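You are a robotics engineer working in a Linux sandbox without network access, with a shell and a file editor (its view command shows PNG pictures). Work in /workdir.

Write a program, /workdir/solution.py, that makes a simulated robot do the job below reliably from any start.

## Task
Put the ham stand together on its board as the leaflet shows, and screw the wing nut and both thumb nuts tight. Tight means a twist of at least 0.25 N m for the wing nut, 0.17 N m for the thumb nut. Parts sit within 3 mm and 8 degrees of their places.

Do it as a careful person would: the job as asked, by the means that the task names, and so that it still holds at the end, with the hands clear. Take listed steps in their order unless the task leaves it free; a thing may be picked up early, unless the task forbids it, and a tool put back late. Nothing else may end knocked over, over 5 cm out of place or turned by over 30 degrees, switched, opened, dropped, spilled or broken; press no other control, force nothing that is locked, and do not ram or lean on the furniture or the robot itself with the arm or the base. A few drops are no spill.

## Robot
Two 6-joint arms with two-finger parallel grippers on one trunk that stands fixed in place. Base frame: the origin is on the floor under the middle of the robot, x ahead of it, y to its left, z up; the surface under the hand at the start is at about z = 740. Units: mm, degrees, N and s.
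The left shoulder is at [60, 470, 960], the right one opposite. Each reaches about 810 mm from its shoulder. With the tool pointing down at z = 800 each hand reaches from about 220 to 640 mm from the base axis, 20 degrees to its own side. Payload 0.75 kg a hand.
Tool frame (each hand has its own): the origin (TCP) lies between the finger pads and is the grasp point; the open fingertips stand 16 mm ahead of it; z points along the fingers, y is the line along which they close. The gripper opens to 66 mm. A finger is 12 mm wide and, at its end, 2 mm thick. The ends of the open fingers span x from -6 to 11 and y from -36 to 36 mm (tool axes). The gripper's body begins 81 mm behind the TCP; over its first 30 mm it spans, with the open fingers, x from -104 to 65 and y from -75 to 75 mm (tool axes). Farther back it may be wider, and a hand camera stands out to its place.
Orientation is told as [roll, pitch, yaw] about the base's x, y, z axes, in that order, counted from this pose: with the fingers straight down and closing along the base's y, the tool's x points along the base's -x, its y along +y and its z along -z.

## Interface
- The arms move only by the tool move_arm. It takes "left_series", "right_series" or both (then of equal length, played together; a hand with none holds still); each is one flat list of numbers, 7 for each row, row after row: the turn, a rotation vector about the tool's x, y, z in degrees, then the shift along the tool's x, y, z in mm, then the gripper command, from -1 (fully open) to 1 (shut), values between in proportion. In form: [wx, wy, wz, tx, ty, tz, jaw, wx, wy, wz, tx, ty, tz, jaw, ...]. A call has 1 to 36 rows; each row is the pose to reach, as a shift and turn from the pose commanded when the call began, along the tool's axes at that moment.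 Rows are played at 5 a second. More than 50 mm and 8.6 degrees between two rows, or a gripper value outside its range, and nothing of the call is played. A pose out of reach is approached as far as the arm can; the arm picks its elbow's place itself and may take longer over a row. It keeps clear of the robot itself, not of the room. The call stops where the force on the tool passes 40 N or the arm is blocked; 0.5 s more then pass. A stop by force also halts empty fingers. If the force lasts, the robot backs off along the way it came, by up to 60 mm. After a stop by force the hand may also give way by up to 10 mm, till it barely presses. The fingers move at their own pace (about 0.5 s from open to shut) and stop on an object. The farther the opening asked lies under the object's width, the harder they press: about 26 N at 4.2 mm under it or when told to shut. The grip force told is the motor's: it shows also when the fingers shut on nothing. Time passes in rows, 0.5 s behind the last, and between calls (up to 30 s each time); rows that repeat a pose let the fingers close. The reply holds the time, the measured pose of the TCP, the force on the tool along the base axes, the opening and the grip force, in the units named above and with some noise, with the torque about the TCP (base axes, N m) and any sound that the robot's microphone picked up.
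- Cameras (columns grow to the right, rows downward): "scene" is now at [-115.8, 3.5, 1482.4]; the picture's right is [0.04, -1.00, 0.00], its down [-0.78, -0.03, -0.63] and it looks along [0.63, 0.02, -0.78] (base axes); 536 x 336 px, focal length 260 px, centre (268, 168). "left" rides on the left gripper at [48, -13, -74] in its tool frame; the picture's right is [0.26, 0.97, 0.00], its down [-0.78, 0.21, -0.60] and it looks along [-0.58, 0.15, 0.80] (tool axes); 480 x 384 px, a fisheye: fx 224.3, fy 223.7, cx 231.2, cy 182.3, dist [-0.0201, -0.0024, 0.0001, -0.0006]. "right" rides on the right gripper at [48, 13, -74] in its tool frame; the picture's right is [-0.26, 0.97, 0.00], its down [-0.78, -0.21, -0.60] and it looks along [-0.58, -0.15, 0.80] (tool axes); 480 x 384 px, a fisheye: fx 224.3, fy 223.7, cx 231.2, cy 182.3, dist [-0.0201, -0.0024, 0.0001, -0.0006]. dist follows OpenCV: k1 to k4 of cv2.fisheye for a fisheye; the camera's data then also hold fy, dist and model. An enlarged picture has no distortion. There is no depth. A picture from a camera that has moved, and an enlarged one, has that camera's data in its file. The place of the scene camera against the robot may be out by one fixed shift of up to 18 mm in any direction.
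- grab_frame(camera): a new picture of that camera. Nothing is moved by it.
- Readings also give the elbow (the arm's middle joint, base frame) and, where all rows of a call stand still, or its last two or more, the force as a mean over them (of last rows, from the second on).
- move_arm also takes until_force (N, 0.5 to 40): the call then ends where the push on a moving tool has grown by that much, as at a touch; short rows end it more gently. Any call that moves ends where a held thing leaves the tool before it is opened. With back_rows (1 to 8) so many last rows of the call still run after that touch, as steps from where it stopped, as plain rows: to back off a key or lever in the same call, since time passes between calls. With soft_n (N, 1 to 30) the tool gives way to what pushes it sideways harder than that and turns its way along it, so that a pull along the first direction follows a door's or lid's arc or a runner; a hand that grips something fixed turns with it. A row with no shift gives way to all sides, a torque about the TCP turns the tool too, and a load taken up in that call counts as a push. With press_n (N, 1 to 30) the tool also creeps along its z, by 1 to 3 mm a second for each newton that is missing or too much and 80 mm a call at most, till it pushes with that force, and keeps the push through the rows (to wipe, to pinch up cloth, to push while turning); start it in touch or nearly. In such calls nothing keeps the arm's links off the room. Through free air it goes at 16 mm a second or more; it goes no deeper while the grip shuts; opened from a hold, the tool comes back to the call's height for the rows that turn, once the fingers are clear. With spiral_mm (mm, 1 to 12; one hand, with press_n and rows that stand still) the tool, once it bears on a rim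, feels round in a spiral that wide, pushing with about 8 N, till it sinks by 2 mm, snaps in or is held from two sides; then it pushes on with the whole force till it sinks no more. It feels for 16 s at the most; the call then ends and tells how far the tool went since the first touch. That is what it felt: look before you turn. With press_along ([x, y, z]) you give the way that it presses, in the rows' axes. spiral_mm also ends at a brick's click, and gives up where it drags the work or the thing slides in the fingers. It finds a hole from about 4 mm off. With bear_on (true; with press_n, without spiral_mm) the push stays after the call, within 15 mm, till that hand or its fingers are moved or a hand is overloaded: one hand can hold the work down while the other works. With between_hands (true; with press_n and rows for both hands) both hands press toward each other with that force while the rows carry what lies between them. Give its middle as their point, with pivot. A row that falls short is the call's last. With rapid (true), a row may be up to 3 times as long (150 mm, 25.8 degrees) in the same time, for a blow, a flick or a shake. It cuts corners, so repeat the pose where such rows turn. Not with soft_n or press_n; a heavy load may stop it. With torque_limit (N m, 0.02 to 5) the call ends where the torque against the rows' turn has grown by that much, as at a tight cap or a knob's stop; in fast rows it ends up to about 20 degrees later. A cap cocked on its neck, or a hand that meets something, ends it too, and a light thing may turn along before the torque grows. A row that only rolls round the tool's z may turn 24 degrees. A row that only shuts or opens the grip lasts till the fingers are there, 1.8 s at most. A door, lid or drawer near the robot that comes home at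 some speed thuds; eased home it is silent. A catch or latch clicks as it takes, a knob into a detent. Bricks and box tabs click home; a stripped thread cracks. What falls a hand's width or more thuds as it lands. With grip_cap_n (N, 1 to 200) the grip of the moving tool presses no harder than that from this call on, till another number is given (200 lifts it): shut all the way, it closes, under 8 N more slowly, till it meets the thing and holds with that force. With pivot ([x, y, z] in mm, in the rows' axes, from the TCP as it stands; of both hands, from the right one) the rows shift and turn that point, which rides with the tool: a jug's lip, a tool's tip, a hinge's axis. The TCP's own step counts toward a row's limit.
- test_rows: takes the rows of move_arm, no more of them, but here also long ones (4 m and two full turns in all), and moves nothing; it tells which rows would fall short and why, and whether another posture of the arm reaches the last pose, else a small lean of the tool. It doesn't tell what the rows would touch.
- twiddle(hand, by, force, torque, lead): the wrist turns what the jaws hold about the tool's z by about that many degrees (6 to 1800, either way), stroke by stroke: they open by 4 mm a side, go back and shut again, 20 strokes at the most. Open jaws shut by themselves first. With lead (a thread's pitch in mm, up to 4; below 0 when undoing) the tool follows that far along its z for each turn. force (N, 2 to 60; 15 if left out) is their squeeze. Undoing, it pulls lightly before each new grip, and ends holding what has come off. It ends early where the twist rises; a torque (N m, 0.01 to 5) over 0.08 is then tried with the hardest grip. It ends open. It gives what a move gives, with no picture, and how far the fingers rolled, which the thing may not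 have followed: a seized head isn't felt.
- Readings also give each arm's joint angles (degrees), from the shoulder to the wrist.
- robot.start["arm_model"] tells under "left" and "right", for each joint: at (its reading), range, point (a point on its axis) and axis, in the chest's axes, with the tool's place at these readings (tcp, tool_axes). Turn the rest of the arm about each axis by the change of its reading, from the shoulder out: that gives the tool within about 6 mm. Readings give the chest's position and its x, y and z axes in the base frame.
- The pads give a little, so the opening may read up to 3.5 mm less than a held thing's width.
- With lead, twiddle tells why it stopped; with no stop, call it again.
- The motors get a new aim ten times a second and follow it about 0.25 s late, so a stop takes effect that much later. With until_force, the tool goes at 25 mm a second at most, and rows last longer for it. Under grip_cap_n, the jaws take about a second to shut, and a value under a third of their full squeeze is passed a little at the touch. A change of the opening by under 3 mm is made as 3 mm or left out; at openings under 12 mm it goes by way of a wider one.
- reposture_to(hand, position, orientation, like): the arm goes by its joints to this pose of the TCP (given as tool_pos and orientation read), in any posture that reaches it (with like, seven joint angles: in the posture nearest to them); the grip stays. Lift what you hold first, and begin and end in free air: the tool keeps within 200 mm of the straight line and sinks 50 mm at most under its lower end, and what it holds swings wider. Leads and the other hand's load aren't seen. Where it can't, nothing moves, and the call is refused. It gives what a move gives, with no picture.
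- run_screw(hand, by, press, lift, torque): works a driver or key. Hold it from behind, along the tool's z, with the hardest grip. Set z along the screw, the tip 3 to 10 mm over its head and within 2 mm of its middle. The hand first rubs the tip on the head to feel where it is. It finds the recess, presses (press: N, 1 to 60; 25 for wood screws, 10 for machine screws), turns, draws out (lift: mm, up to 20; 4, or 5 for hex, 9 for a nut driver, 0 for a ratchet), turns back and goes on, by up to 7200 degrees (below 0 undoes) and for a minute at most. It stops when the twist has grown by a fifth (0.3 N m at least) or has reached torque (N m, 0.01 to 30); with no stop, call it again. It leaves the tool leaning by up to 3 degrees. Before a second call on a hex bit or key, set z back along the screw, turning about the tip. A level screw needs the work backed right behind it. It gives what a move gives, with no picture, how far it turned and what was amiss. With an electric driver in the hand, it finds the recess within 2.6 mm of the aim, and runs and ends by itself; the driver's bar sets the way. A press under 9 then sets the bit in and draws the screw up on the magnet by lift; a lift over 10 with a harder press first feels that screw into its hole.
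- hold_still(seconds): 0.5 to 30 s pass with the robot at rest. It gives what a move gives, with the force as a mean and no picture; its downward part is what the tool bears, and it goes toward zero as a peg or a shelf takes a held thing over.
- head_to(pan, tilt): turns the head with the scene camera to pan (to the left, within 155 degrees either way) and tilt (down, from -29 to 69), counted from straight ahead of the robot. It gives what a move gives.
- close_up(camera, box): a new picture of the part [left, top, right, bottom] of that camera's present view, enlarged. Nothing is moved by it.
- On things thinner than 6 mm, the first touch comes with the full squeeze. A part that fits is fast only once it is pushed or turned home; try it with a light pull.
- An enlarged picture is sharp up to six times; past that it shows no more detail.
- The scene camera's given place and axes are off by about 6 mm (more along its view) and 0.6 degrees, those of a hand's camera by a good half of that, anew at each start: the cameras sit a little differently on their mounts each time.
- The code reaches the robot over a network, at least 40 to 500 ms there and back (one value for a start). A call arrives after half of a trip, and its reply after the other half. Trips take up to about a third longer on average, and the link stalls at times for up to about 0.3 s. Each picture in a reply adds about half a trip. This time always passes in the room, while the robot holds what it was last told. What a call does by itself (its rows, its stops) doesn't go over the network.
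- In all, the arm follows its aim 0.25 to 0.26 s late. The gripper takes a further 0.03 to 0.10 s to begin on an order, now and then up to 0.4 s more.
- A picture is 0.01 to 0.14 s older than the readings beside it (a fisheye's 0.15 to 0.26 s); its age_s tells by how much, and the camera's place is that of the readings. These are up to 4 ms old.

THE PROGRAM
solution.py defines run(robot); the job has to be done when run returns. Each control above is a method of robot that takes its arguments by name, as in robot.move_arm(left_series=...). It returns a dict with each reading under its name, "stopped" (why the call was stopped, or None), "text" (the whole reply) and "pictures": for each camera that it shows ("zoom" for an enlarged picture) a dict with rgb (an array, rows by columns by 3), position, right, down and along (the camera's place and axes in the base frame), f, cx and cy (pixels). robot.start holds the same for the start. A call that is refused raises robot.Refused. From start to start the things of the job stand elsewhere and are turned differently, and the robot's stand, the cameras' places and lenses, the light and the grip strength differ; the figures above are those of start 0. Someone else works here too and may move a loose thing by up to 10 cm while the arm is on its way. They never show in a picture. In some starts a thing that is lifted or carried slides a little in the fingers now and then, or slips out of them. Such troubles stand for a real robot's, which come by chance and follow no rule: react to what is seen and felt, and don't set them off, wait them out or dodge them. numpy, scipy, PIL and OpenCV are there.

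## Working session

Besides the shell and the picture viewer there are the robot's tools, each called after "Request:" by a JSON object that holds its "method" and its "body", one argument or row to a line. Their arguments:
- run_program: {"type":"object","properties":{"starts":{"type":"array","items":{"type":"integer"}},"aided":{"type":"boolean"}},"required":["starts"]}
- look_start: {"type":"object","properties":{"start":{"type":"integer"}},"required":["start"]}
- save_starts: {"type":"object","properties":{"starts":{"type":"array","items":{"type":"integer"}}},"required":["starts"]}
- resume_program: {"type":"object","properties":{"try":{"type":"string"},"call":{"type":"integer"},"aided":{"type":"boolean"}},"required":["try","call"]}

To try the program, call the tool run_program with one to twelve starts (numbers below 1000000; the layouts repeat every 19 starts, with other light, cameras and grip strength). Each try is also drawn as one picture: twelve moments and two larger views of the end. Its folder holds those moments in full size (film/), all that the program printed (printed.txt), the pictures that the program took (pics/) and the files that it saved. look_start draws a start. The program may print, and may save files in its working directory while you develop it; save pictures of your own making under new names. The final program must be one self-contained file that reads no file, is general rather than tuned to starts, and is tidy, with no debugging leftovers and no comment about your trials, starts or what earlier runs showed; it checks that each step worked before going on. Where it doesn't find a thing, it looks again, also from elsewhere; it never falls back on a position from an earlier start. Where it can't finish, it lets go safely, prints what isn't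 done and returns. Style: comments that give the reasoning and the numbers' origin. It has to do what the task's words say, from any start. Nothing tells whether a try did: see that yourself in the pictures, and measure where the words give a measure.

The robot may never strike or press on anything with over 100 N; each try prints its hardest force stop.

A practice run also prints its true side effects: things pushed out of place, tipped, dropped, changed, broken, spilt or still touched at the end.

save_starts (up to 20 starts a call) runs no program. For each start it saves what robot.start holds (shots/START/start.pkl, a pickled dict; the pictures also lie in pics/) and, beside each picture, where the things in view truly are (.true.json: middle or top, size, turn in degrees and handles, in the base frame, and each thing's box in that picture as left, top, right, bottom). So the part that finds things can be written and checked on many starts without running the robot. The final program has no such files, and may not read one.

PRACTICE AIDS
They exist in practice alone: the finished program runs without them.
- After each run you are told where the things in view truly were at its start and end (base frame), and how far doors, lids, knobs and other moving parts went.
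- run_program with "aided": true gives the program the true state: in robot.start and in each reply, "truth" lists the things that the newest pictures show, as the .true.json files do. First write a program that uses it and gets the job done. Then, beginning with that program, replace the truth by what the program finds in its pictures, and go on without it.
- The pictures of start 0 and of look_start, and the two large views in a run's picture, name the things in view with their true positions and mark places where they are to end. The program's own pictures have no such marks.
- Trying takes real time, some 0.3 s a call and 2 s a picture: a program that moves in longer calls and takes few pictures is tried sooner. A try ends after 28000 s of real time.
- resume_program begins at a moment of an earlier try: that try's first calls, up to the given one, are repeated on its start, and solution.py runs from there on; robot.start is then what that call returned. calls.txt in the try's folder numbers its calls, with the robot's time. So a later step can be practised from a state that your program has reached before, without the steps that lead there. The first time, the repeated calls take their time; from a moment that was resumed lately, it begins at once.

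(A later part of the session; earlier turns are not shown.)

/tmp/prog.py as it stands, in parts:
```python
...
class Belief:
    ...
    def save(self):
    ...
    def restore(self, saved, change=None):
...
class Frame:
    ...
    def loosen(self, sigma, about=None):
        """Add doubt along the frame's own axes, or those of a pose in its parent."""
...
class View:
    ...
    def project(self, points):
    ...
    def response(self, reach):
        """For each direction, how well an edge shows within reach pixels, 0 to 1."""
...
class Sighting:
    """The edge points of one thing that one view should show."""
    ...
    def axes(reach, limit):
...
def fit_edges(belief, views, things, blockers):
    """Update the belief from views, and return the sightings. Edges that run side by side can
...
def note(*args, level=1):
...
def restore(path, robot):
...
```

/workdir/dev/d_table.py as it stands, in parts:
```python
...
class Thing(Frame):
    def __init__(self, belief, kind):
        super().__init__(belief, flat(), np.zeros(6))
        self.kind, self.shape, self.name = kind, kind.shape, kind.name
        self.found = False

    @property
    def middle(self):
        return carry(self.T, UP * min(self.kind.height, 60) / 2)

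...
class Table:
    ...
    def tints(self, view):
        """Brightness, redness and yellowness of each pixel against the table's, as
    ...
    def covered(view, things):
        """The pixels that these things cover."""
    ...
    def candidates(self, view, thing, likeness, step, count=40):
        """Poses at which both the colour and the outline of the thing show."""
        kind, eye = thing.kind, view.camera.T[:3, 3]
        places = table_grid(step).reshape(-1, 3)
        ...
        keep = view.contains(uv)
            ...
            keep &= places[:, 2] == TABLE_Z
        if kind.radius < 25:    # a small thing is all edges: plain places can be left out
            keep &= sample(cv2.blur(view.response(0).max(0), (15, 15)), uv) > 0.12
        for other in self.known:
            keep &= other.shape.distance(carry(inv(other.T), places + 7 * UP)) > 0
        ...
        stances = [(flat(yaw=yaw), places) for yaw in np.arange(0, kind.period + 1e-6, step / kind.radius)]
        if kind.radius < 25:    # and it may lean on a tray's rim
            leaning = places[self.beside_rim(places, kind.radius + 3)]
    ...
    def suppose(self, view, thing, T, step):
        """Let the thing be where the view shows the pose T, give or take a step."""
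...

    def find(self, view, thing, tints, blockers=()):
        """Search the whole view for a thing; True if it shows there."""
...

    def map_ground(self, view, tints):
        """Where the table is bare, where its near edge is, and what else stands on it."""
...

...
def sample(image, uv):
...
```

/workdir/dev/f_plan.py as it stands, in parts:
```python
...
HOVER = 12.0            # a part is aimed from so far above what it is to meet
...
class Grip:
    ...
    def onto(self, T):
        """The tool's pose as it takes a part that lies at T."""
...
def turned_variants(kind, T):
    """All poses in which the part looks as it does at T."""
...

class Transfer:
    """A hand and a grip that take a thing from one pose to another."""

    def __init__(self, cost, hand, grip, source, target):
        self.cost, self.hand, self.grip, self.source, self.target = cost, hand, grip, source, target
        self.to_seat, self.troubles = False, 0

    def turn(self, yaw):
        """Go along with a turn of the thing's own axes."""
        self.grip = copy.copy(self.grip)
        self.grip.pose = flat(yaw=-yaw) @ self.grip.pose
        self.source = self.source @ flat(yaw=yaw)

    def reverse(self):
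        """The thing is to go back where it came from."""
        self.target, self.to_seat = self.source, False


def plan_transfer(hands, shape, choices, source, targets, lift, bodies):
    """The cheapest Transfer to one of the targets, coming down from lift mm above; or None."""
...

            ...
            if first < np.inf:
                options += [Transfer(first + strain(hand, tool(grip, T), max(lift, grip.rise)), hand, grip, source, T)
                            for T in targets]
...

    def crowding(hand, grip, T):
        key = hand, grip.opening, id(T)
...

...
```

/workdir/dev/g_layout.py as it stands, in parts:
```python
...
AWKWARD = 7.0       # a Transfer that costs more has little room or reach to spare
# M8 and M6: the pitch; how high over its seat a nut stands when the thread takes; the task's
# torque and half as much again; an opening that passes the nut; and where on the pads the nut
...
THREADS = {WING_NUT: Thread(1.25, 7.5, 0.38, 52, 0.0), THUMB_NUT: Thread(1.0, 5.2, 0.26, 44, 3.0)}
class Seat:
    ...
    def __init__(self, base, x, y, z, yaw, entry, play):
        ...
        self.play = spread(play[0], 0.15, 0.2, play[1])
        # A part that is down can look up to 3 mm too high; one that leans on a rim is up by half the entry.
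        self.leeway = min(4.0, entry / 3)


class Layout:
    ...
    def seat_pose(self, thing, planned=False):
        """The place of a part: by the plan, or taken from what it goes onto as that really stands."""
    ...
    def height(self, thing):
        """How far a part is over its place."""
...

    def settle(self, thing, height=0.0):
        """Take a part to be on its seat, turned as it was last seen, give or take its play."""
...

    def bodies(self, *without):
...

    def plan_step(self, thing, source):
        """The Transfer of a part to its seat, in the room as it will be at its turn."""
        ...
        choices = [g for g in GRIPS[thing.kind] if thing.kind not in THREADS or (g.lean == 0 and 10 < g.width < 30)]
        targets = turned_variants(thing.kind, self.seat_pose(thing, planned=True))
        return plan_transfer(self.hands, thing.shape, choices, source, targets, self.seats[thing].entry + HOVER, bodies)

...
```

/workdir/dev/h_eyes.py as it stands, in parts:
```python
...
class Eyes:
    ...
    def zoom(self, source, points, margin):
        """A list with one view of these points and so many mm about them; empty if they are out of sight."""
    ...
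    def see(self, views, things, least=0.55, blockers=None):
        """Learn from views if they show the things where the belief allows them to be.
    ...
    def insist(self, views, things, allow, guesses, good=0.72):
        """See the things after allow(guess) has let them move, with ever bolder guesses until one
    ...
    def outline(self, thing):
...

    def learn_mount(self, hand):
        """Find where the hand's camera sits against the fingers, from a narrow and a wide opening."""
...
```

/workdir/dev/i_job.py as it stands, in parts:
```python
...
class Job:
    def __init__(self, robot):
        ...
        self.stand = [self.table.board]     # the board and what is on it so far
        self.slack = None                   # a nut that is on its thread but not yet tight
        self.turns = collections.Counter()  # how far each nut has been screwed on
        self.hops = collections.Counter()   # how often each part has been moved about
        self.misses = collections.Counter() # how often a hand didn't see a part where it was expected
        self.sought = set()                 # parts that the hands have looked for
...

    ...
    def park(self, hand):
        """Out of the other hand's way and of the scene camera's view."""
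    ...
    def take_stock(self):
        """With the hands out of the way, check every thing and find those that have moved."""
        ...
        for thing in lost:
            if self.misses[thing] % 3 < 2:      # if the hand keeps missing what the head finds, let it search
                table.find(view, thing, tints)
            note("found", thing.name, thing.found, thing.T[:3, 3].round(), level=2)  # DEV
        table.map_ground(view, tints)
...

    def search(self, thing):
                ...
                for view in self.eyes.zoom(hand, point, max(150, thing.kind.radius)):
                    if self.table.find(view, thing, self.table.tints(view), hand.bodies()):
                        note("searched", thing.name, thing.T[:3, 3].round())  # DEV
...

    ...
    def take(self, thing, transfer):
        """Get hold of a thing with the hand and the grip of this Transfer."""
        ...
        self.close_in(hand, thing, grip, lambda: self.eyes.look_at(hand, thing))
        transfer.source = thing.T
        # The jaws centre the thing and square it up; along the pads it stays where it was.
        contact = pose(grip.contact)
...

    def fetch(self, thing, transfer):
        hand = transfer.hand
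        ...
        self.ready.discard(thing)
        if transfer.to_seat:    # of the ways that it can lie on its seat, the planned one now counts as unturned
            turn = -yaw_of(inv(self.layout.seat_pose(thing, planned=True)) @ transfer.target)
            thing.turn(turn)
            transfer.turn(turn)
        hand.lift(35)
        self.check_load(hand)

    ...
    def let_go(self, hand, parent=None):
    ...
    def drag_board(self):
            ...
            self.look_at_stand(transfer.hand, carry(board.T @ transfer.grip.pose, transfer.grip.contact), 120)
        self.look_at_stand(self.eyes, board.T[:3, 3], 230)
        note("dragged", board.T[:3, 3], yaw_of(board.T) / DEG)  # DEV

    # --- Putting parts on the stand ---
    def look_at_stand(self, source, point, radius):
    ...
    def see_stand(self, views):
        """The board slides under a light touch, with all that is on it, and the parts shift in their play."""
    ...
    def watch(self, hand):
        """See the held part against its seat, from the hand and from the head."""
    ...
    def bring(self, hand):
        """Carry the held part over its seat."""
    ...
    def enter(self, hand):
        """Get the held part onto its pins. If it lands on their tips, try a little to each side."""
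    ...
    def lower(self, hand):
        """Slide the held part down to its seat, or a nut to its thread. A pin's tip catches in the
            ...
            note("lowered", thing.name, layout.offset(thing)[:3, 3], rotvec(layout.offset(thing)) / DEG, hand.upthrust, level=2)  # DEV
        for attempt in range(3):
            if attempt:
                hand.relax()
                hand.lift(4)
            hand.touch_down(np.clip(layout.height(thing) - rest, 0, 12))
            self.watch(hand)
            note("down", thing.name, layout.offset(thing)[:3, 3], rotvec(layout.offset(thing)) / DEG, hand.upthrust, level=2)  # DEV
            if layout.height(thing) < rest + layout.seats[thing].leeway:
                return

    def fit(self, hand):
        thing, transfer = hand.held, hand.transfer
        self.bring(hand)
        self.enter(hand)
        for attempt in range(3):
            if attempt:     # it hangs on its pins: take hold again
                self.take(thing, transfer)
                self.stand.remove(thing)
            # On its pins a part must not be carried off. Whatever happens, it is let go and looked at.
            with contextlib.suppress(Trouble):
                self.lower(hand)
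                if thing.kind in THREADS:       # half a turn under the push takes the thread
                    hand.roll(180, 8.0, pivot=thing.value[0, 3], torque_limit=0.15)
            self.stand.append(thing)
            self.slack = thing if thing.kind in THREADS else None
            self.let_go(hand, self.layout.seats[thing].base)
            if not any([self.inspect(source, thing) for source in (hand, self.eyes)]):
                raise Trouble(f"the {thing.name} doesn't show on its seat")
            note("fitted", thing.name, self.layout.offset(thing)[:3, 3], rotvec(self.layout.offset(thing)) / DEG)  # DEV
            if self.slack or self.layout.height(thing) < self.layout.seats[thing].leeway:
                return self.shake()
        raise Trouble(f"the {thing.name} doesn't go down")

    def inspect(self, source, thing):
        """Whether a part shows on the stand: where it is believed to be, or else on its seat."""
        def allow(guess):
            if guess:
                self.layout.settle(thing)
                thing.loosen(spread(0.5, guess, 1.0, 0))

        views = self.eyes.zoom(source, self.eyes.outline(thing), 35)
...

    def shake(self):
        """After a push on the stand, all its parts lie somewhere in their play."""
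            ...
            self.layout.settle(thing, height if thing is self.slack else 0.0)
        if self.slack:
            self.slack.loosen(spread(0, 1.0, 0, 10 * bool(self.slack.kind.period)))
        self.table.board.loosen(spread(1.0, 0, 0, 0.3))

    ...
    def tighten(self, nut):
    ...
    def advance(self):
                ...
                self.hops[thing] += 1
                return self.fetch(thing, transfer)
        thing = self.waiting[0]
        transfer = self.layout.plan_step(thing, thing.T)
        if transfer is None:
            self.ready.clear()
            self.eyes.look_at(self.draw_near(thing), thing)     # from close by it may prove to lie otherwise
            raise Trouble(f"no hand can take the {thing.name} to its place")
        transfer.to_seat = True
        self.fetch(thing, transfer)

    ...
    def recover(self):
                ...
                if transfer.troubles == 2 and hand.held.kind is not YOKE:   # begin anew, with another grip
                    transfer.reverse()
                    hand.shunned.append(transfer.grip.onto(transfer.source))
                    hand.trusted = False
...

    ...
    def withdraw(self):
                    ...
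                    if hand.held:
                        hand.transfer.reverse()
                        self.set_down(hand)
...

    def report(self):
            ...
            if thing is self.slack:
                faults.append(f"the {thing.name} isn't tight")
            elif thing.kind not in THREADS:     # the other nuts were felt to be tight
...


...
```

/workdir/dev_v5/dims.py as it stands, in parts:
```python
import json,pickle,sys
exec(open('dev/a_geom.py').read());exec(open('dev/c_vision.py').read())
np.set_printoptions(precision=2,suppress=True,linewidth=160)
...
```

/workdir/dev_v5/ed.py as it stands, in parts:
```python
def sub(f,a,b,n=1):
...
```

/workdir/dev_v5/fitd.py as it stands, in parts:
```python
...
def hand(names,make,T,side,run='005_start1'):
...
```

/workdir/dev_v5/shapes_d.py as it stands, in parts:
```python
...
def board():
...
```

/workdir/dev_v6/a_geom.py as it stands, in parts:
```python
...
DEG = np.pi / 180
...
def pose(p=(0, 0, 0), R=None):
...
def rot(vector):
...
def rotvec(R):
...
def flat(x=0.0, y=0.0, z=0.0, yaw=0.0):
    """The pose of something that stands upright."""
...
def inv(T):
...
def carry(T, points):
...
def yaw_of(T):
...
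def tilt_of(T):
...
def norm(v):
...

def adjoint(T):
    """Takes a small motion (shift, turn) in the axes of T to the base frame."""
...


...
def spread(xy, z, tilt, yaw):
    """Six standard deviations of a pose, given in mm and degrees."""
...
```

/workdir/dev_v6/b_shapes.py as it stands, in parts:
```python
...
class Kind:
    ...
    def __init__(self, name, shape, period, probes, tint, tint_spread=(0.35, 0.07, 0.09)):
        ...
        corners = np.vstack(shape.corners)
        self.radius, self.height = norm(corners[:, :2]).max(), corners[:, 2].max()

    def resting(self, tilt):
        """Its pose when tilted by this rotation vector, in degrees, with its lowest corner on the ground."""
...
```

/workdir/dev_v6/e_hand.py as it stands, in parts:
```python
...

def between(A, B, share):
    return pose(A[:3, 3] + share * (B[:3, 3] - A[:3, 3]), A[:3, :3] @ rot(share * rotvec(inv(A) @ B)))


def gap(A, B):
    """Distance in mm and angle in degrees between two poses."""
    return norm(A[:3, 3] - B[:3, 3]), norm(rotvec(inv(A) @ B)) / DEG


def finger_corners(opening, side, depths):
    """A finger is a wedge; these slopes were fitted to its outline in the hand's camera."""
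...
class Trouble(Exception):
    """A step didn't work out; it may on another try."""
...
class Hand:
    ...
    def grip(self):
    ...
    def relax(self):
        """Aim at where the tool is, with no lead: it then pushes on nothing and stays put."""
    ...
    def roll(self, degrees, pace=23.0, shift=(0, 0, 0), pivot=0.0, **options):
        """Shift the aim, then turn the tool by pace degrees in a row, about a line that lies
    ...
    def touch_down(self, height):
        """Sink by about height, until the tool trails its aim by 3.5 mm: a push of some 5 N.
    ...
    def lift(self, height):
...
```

```bash
cd /workdir/dev; grep -n "source\b" f_plan.py g_layout.py i_job.py | grep -v "eyes\|sources" | cut -c1-170; grep -n "leeway" *.py | grep -v '^t[0-9]' | cut -c1-150; python3 - <<'EOF'
from ed import *
# ---- finding, with a closer look
between('d_table.py','    def find(self','    def map_ground','''    def matches(self, view, thing, tints, blockers=()):
        """Search the whole view for a thing. Sets the belief to each pose in turn at which
        it seems to show, and yields. The likeliest come first."""
        kind, others = thing.kind, self.known + list(blockers)
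        likeness = np.exp(-0.5 * (((tints - kind.tint) / kind.tint_spread) ** 2).sum(2)).astype(np.float32)
        standing = [t for t in others if t not in self.trays and t is not self.board]
        likeness[self.covered(view, standing)] = 0.25
        step = np.clip(kind.radius / 10, 2.5, 12.0)
        before, fits, offered = self.belief.save(), [], []
        candidates = self.candidates(view, thing, likeness, step)
        for k, T in enumerate(candidates, 1):
            self.suppose(view, thing, T, step)
            for seen in fit_edges(self.belief, [view], [thing], others + [thing]):
                colour = sample(likeness, view.project(carry(thing.T, kind.probes))).mean()
                shown = len(seen.points) / len(Sighting(view, thing, [thing]).points)
                quality = seen.matched.mean() * min(1.0, 0.6 + 0.8 * colour) * min(1.0, 0.6 + 0.6 * shown)
                fits.append((quality, self.belief.save()))
            fits.sort(key=lambda fit: fit[0])
            # A faint thing may rank behind many strong edges, so a poor fit waits till all are tried.
            least = 0.48 if k == len(candidates) else 0.65 if k >= 6 else np.inf
            while fits and fits[-1][0] > least:
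                note("find", thing.name, round(fits[-1][0], 2), k, level=2)  # DEV
                self.belief.restore(fits.pop()[1])
                if all(max(gap(thing.T, other)) > 5 for other in offered):
                    offered.append(thing.T)
                    yield
            self.belief.restore(before)

''')
sub('d_table.py','''        if kind.radius < 25:    # a small thing is all edges: plain places can be left out
            keep &= sample(cv2.blur(view.response(0).max(0), (15, 15)), uv) > 0.12
        for other in self.known:''','''        if kind.is_small:       # it is all edges: plain places can be left out
            keep &= sample(cv2.blur(view.response(0).max(0), (15, 15)), uv) > 0.12
        for other in self.known + (self.clutter if kind.is_small else []):''')
sub('d_table.py','if kind.radius < 25:    # and it may lean','if kind.is_small:       # and it may lean')
sub('b_shapes.py','''corners[:, 2].max()
''','''corners[:, 2].max()
        self.is_small = self.radius < 25
''')
sub('d_table.py','''        self.found = False

    @property
    def middle''','''        self.found = False
        self.origin = None      # where it lay before a hand last fetched it

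    @property
    def middle''')
# gap() is needed by the finder: move it up
sub('e_hand.py','''def between(A, B, share):
    return pose(A[:3, 3] + share * (B[:3, 3] - A[:3, 3]), A[:3, :3] @ rot(share * rotvec(inv(A) @ B)))


def gap(A, B):
    """Distance in mm and angle in degrees between two poses."""
    return norm(A[:3, 3] - B[:3, 3]), norm(rotvec(inv(A) @ B)) / DEG


''','')
sub('a_geom.py','''def adjoint(T):''','''def between(A, B, share):
    return pose(A[:3, 3] + share * (B[:3, 3] - A[:3, 3]), A[:3, :3] @ rot(share * rotvec(inv(A) @ B)))


def gap(A, B):
    """Distance in mm and angle in degrees between two poses."""
    return norm(A[:3, 3] - B[:3, 3]), norm(rotvec(inv(A) @ B)) / DEG


def adjoint(T):''')
sub('h_eyes.py','''    def learn_mount''','''    def find(self, source, view, thing, tints):
        """Search a wide view for a thing. What looks like it there has to bear a closer look."""
        thing.found, before = False, self.belief.save()
        arm = [] if source is self else source.bodies()
        for _ in itertools.islice(self.table.matches(view, thing, tints, arm), 5):
            thing.found = True
            thing.loosen(spread(0.7, 0.2, 0.3, 0))
            if self.see(self.zoom(source, self.outline(thing), 12), [thing]):
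                return True
            thing.found = False
        self.belief.restore(before)
        return False

    def learn_mount''')
sub('i_job.py','''            if self.misses[thing] % 3 < 2:      # if the hand keeps missing what the head finds, let it search
                table.find(view, thing, tints)
''','''            if thing.kind.is_small:             # the leaflet's print could pass for it
                table.map_ground(view, tints)
            if self.misses[thing] % 3 < 2:      # if the hand keeps missing what the head finds, let it search
                self.eyes.find(self.eyes, view, thing, tints)
''')
sub('i_job.py','if self.table.find(view, thing, self.table.tints(view), hand.bodies()):','if self.eyes.find(hand, view, thing, self.table.tints(view)):')
sub('i_job.py','''        self.look_at_stand(self.eyes, board.T[:3, 3], 230)
''','''        self.look_at_stand(self.eyes, board.T[:3, 3], 230)
        if not layout.way:      # the board has left room behind it
            self.take_stock()
''')
# ---- transfers keep no source
between('f_plan.py','class Transfer','def plan_transfer','''class Transfer:
    """A hand and a grip that take a thing to a target pose."""

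    def __init__(self, cost, hand, grip, target):
        self.cost, self.hand, self.grip, self.target = cost, hand, grip, target
        self.to_seat, self.troubles = False, 0

    def turn(self, yaw):
        """Go along with a turn of the thing's own axes."""
        self.grip = copy.copy(self.grip)
        self.grip.pose = flat(yaw=-yaw) @ self.grip.pose

    def send_back(self, thing):
        self.target, self.to_seat = thing.origin, False


''')
sub('f_plan.py','hand, grip, source, T)','hand, grip, T)')
sub('i_job.py','''        transfer.source = thing.T
''','')
sub('i_job.py','''            transfer.turn(turn)
''','''            transfer.turn(turn)
        thing.origin = thing.T
''')
sub('i_job.py','''                    transfer.reverse()
                    hand.shunned.append(transfer.grip.onto(transfer.source))''','''                    transfer.send_back(hand.held)
                    hand.shunned.append(transfer.grip.onto(transfer.target))''')
sub('i_job.py','hand.transfer.reverse()','hand.transfer.send_back(hand.held)')
# ---- seats
sub('g_layout.py','''        # A part that is down can look up to 3 mm too high; one that leans on a rim is up by half the entry.
        self.leeway = min(4.0, entry / 3)
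''','')
sub('g_layout.py','''# M8 and M6''','''LEEWAY = 4.0        # a part that is down can look so many mm too high
# M8 and M6''')
sub('g_layout.py','''    def settle(self''','''    def standoff(self, thing):
        """The same for the highest corner of its underside; infinite if it is beside its pins."""
        offset = self.offset(thing)
        return offset[2, 3] + thing.kind.radius * np.sin(tilt_of(offset)) if norm(offset[:2, 3]) < 8 else np.inf

    def is_on_pins(self, thing):
        return self.standoff(thing) < self.seats[thing].entry - 2

    def settle(self''')
sub('g_layout.py','''        targets = turned_variants(thing.kind, self.seat_pose(thing, planned=True))
        return plan_transfer(self.hands, thing.shape, choices, source, targets, self.seats[thing].entry + HOVER, bodies)''',
'''        targets = turned_variants(thing.kind, self.seat_pose(thing, planned=True))[:None if turning else 1]
        return plan_transfer(self.hands, thing.shape, choices, source, targets, self.seats[thing].entry + HOVER, bodies)''')
sub('g_layout.py','def plan_step(self, thing, source):','def plan_step(self, thing, source, turning=True):')
between('i_job.py','        for attempt in range(3):\n            if attempt:\n                hand.relax()\n                hand.lift(4)','    def shake','''        for attempt in range(3):
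            if attempt:
                hand.relax()
                hand.lift(4)
                if not layout.is_on_pins(thing):
                    hand.lift(HOVER)
                    self.enter(hand)
            hand.touch_down(np.clip(layout.height(thing) - rest, 0, 12))
            self.watch(hand)
            note("down", thing.name, layout.offset(thing)[:3, 3], rotvec(layout.offset(thing)) / DEG, hand.upthrust, level=2)  # DEV
            if layout.height(thing) < rest + LEEWAY:    # a last bit it slides by itself, once the hand is off
                return

    def fit(self, hand):
        """Put the held part on its seat and let go of it."""
        thing, layout = hand.held, self.layout
        if not layout.is_on_pins(thing):
            self.bring(hand)
            self.enter(hand)
        try:
            self.lower(hand)
            if thing.kind in THREADS:       # half a turn under the push takes the thread
                hand.roll(180, 8.0, pivot=thing.value[0, 3], torque_limit=0.15)
        except Trouble:     # on its pins a part must not be carried off: it is let go and looked at
            if layout.height(thing) > layout.seats[thing].entry - 2:
                raise
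        self.stand.append(thing)
        self.slack = thing
        self.let_go(hand, layout.seats[thing].base)
        if not any([self.inspect(source, thing) for source in (hand, self.eyes)]):
            raise Trouble(f"the {thing.name} doesn't show on its seat")
        note("fitted", thing.name, layout.offset(thing)[:3, 3], rotvec(layout.offset(thing)) / DEG)  # DEV

    def finish(self, thing):
        """The newest part on the stand is down, or is a nut to be screwed on, or has to be taken again.
        One that is on its pins and has been pushed down more than once may look a little higher."""
        layout = self.layout
        on_pins = layout.is_on_pins(thing)
        if on_pins and thing.kind in THREADS:
            self.shake()
            return self.tighten(thing)
        if on_pins and layout.standoff(thing) < LEEWAY + 1.5 * self.refits[thing]:
            self.slack = None
            return self.shake()
        transfer = layout.plan_step(thing, thing.T, turning=not thing.kind.period)
        if transfer is None or self.refits[thing] > 3:
            raise Trouble(f"the {thing.name} doesn't go down")
        note("refit", thing.name, on_pins, layout.standoff(thing), transfer.hand.side, transfer.grip.lean)  # DEV
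        self.park(self.other(transfer.hand))
        self.take(thing, transfer)
        self.refits[thing] += 1
        self.stand.remove(thing)
        self.slack = None
        self.aim_at_seat(thing, transfer)
        if not layout.is_on_pins(thing):
            transfer.hand.lift(max(5.0, layout.seats[thing].entry + HOVER - layout.height(thing)))

    def inspect(self, source, thing):
        """Whether a part shows on the stand: where it is believed to be, on its seat, or askew on that."""
        def allow(sigma):
            if sigma:
                self.layout.settle(thing)
                thing.loosen(spread(*sigma))

        views = self.eyes.zoom(source, self.eyes.outline(thing), 35)
        self.see_stand(views)
        return self.eyes.insist(views, [thing], allow, (None, (0.5, 2, 1, 0), (0.5, 10, 1, 0), (5, 6, 6, 0)), good=0.76)

''')
sub('i_job.py','''        if transfer.to_seat:    # of the ways that it can lie on its seat, the planned one now counts as unturned
            turn = -yaw_of(inv(self.layout.seat_pose(thing, planned=True)) @ transfer.target)
            thing.turn(turn)
            transfer.turn(turn)
        thing.origin''','''        if transfer.to_seat:
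            self.aim_at_seat(thing, transfer)
        thing.origin''')
sub('i_job.py','''    def fetch(self''','''    def aim_at_seat(self, thing, transfer):
        """Of the ways that a part can lie on its seat, the planned one now counts as unturned."""
        turn = -yaw_of(inv(self.layout.seat_pose(thing, planned=True)) @ transfer.target)
        thing.turn(turn)
        transfer.turn(turn)

    def fetch(self''')
sub('g_layout.py','''        return plan_transfer(self.hands, thing.shape, choices, source, targets, self.seats[thing].entry + HOVER, bodies)''',
'''        transfer = plan_transfer(self.hands, thing.shape, choices, source, targets, self.seats[thing].entry + HOVER, bodies)
        if transfer:
            transfer.to_seat = True
        return transfer''')
sub('i_job.py','''        transfer.to_seat = True
        self.fetch''','''        self.fetch''')
sub('i_job.py','''        if self.slack:
            return self.tighten(self.slack)''','''        if self.slack:
            return self.finish(self.slack)''')
sub('i_job.py','''# a nut that is on its thread but not yet tight''','''# the newest of those parts, until it is down or tight''')
sub('i_job.py','''        self.misses = ''','''        self.refits = collections.Counter() # how often each was taken again to get it down
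        self.misses = ''')
sub('i_job.py','''        if transfer is None:
            self.ready.clear()
            self.eyes.look_at''','''        if transfer is None and thing in self.ready:    # things have shifted since it was judged
            return self.ready.clear()
        if transfer is None:
            self.eyes.look_at''')
sub('i_job.py','''                faults.append(f"the {thing.name} isn't tight")''','''                faults.append(f"the {thing.name} isn't {'tight' if thing.kind in THREADS else 'down'}")''')
EOF
sed -n '/    def lower/,/    def turning_pose/p' i_job.py
```

```text
f_plan.py:228:    def __init__(self, cost, hand, grip, source, target):
f_plan.py:229:        self.cost, self.hand, self.grip, self.source, self.target = cost, hand, grip, source, target
f_plan.py:236:        self.source = self.source @ flat(yaw=yaw)
f_plan.py:240:        self.target, self.to_seat = self.source, False
f_plan.py:243:def plan_transfer(hands, shape, choices, source, targets, lift, bodies):
f_plan.py:246:        return grip.onto(T) if T is source else T @ grip.pose
f_plan.py:250:        if max(norm(T[:3, 3] - hand.shoulder) for T in (source, targets[0])) > 950:
f_plan.py:253:            first = grip.cost + strain(hand, tool(grip, source), grip.rise + LOOK_HEIGHT)
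f_plan.py:255:                options += [Transfer(first + strain(hand, tool(grip, T), max(lift, grip.rise)), hand, grip, source, T)
f_plan.py:257:    best, rooms, at_source = None, {}, {}
f_plan.py:271:        if key not in at_source:
f_plan.py:272:            at_source[key] = crowding(*key, source)
f_plan.py:273:        option.cost += at_source[key]
g_layout.py:70:    def plan_step(self, thing, source):
g_layout.py:78:        return plan_transfer(self.hands, thing.shape, choices, source, targets, self.seats[thing].entry + HOVER, bodies)
i_job.py:162:        transfer.source = thing.T
i_job.py:259:    def look_at_stand(self, source, point, radius):
i_job.py:370:    def inspect(self, source, thing):
i_job.py:556:                    hand.shunned.append(transfer.grip.onto(transfer.source))
g_layout.py:25:        self.leeway = min(4.0, entry / 3)
i_job.py:344:            if layout.height(thing) < rest + layout.seats[thing].leeway:
i_job.py:366:            if self.slack or self.layout.height(thing) < self.layout.seats[thing].leeway:
    def lower(self, hand):
        """Slide the held part down to its seat, or a nut to its thread. A pin's tip catches in the
        hole when the part is pushed aside; it comes free when the hand eases off."""
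        thing, layout = hand.held, self.layout
        rest = THREADS[thing.kind].length if thing.kind in THREADS else 0.0
        for _ in range(8):
            if layout.height(thing) < rest + 12:
                break
            try:
                hand.glide(self.tool_for(thing, max(rest + 7, layout.height(thing) - 60)), 5.0, until_force=8)
            except Stopped:
                hand.relax()
                hand.lift(4)
            self.watch(hand)
            note("lowered", thing.name, layout.offset(thing)[:3, 3], rotvec(layout.offset(thing)) / DEG, hand.upthrust, level=2)  # DEV
        for attempt in range(3):
            if attempt:
                hand.relax()
                hand.lift(4)
                if not layout.is_on_pins(thing):
                    hand.lift(HOVER)
                    self.enter(hand)
            hand.touch_down(np.clip(layout.height(thing) - rest, 0, 12))
            self.watch(hand)
            note("down", thing.name, layout.offset(thing)[:3, 3], rotvec(layout.offset(thing)) / DEG, hand.upthrust, level=2)  # DEV
            if layout.height(thing) < rest + LEEWAY:    # a last bit it slides by itself, once the hand is off
                return

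    def fit(self, hand):
        """Put the held part on its seat and let go of it."""
        thing, layout = hand.held, self.layout
        if not layout.is_on_pins(thing):
            self.bring(hand)
            self.enter(hand)
        try:
            self.lower(hand)
            if thing.kind in THREADS:       # half a turn under the push takes the thread
                hand.roll(180, 8.0, pivot=thing.value[0, 3], torque_limit=0.15)
        except Trouble:     # on its pins a part must not be carried off: it is let go and looked at
            if layout.height(thing) > layout.seats[thing].entry - 2:
                raise
        self.stand.append(thing)
        self.slack = thing
        self.let_go(hand, layout.seats[thing].base)
        if not any([self.inspect(source, thing) for source in (hand, self.eyes)]):
            raise Trouble(f"the {thing.name} doesn't show on its seat")
        note("fitted", thing.name, layout.offset(thing)[:3, 3], rotvec(layout.offset(thing)) / DEG)  # DEV

    def finish(self, thing):
        """The newest part on the stand is down, or is a nut to be screwed on, or has to be taken again.
        One that is on its pins and has been pushed down more than once may look a little higher."""
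        layout = self.layout
        on_pins = layout.is_on_pins(thing)
        if on_pins and thing.kind in THREADS:
            self.shake()
            return self.tighten(thing)
        if on_pins and layout.standoff(thing) < LEEWAY + 1.5 * self.refits[thing]:
            self.slack = None
            return self.shake()
        transfer = layout.plan_step(thing, thing.T, turning=not thing.kind.period)
        if transfer is None or self.refits[thing] > 3:
            raise Trouble(f"the {thing.name} doesn't go down")
        note("refit", thing.name, on_pins, layout.standoff(thing), transfer.hand.side, transfer.grip.lean)  # DEV
        self.park(self.other(transfer.hand))
        self.take(thing, transfer)
        self.refits[thing] += 1
        self.stand.remove(thing)
        self.slack = None
        self.aim_at_seat(thing, transfer)
        if not layout.is_on_pins(thing):
            transfer.hand.lift(max(5.0, layout.seats[thing].entry + HOVER - layout.height(thing)))

    def inspect(self, source, thing):
        """Whether a part shows on the stand: where it is believed to be, on its seat, or askew on that."""
        def allow(sigma):
            if sigma:
                self.layout.settle(thing)
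                thing.loosen(spread(*sigma))

        views = self.eyes.zoom(source, self.eyes.outline(thing), 35)
        self.see_stand(views)
        return self.eyes.insist(views, [thing], allow, (None, (0.5, 2, 1, 0), (0.5, 10, 1, 0), (5, 6, 6, 0)), good=0.76)

    def shake(self):
        """After a push on the stand, all its parts lie somewhere in their play."""
        height = self.slack and np.clip(self.layout.height(self.slack), 0, self.layout.seats[self.slack].entry)
        for thing in self.stand[1:]:
            self.layout.settle(thing, height if thing is self.slack else 0.0)
        if self.slack:
            self.slack.loosen(spread(0, 1.0, 0, 10 * bool(self.slack.kind.period)))
        self.table.board.loosen(spread(1.0, 0, 0, 0.3))

    # --- Screwing the nuts down ---
    def turning_pose(self, hand, nut):
```

```bash
cd /workdir; ls; ls dev; wc -l dev/*.py | tail -50
```

```text
dev
dev_v5
dev_v6
layouts.txt
mont.py
pics
runs
shots
solution.py
start0
a_geom.py
b_shapes.py
build.py
c_vision.py
cams.pkl
d_table.py
dims.py
dry.sh
e_hand.py
ed.py
f_plan.py
fitd.py
g_layout.py
h_eyes.py
i_job.py
kin.py
lg.sh
mon.sh
mv.py
off.py
res.sh
s_drag.py
s_fric.py
script.py
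shapes_d.py
surv.py
t1.py
t10.py
t11.py
t12.py
t13.py
t14.py
t15.py
t16.py
t17.py
t18.py
t19.py
t2.py
t20.py
t21.py
t22.py
t23.py
t24.py
t25.py
t26.py
t27.py
t28.py
t29.py
t3.py
t30.py
t31.py
t4.py
t5.py
t6.py
t7.py
t8.py
t9.py
tr.sh
vs.py
x0.py
x1.py
x2.py
x3.py
z_dev.py
    51 dev/fitd.py
   207 dev/g_layout.py
   111 dev/h_eyes.py
   653 dev/i_job.py
    15 dev/kin.py
     7 dev/mv.py
     9 dev/off.py
    14 dev/s_drag.py
    25 dev/s_fric.py
     4 dev/script.py
    69 dev/shapes_d.py
    12 dev/surv.py
    32 dev/t1.py
    35 dev/t10.py
    60 dev/t11.py
    10 dev/t12.py
    57 dev/t13.py
    18 dev/t14.py
    14 dev/t15.py
    17 dev/t16.py
     9 dev/t17.py
    16 dev/t18.py
    10 dev/t19.py
    21 dev/t2.py
    11 dev/t20.py
    36 dev/t21.py
    36 dev/t22.py
    11 dev/t23.py
    16 dev/t24.py
    22 dev/t25.py
    17 dev/t26.py
    28 dev/t27.py
    18 dev/t28.py
    13 dev/t29.py
     7 dev/t3.py
    13 dev/t30.py
    19 dev/t31.py
    15 dev/t4.py
    20 dev/t5.py
    25 dev/t6.py
    44 dev/t7.py
    20 dev/t8.py
    13 dev/t9.py
     5 dev/vs.py
    29 dev/x0.py
     7 dev/x1.py
    18 dev/x2.py
    24 dev/x3.py
   150 dev/z_dev.py
  3632 total
```

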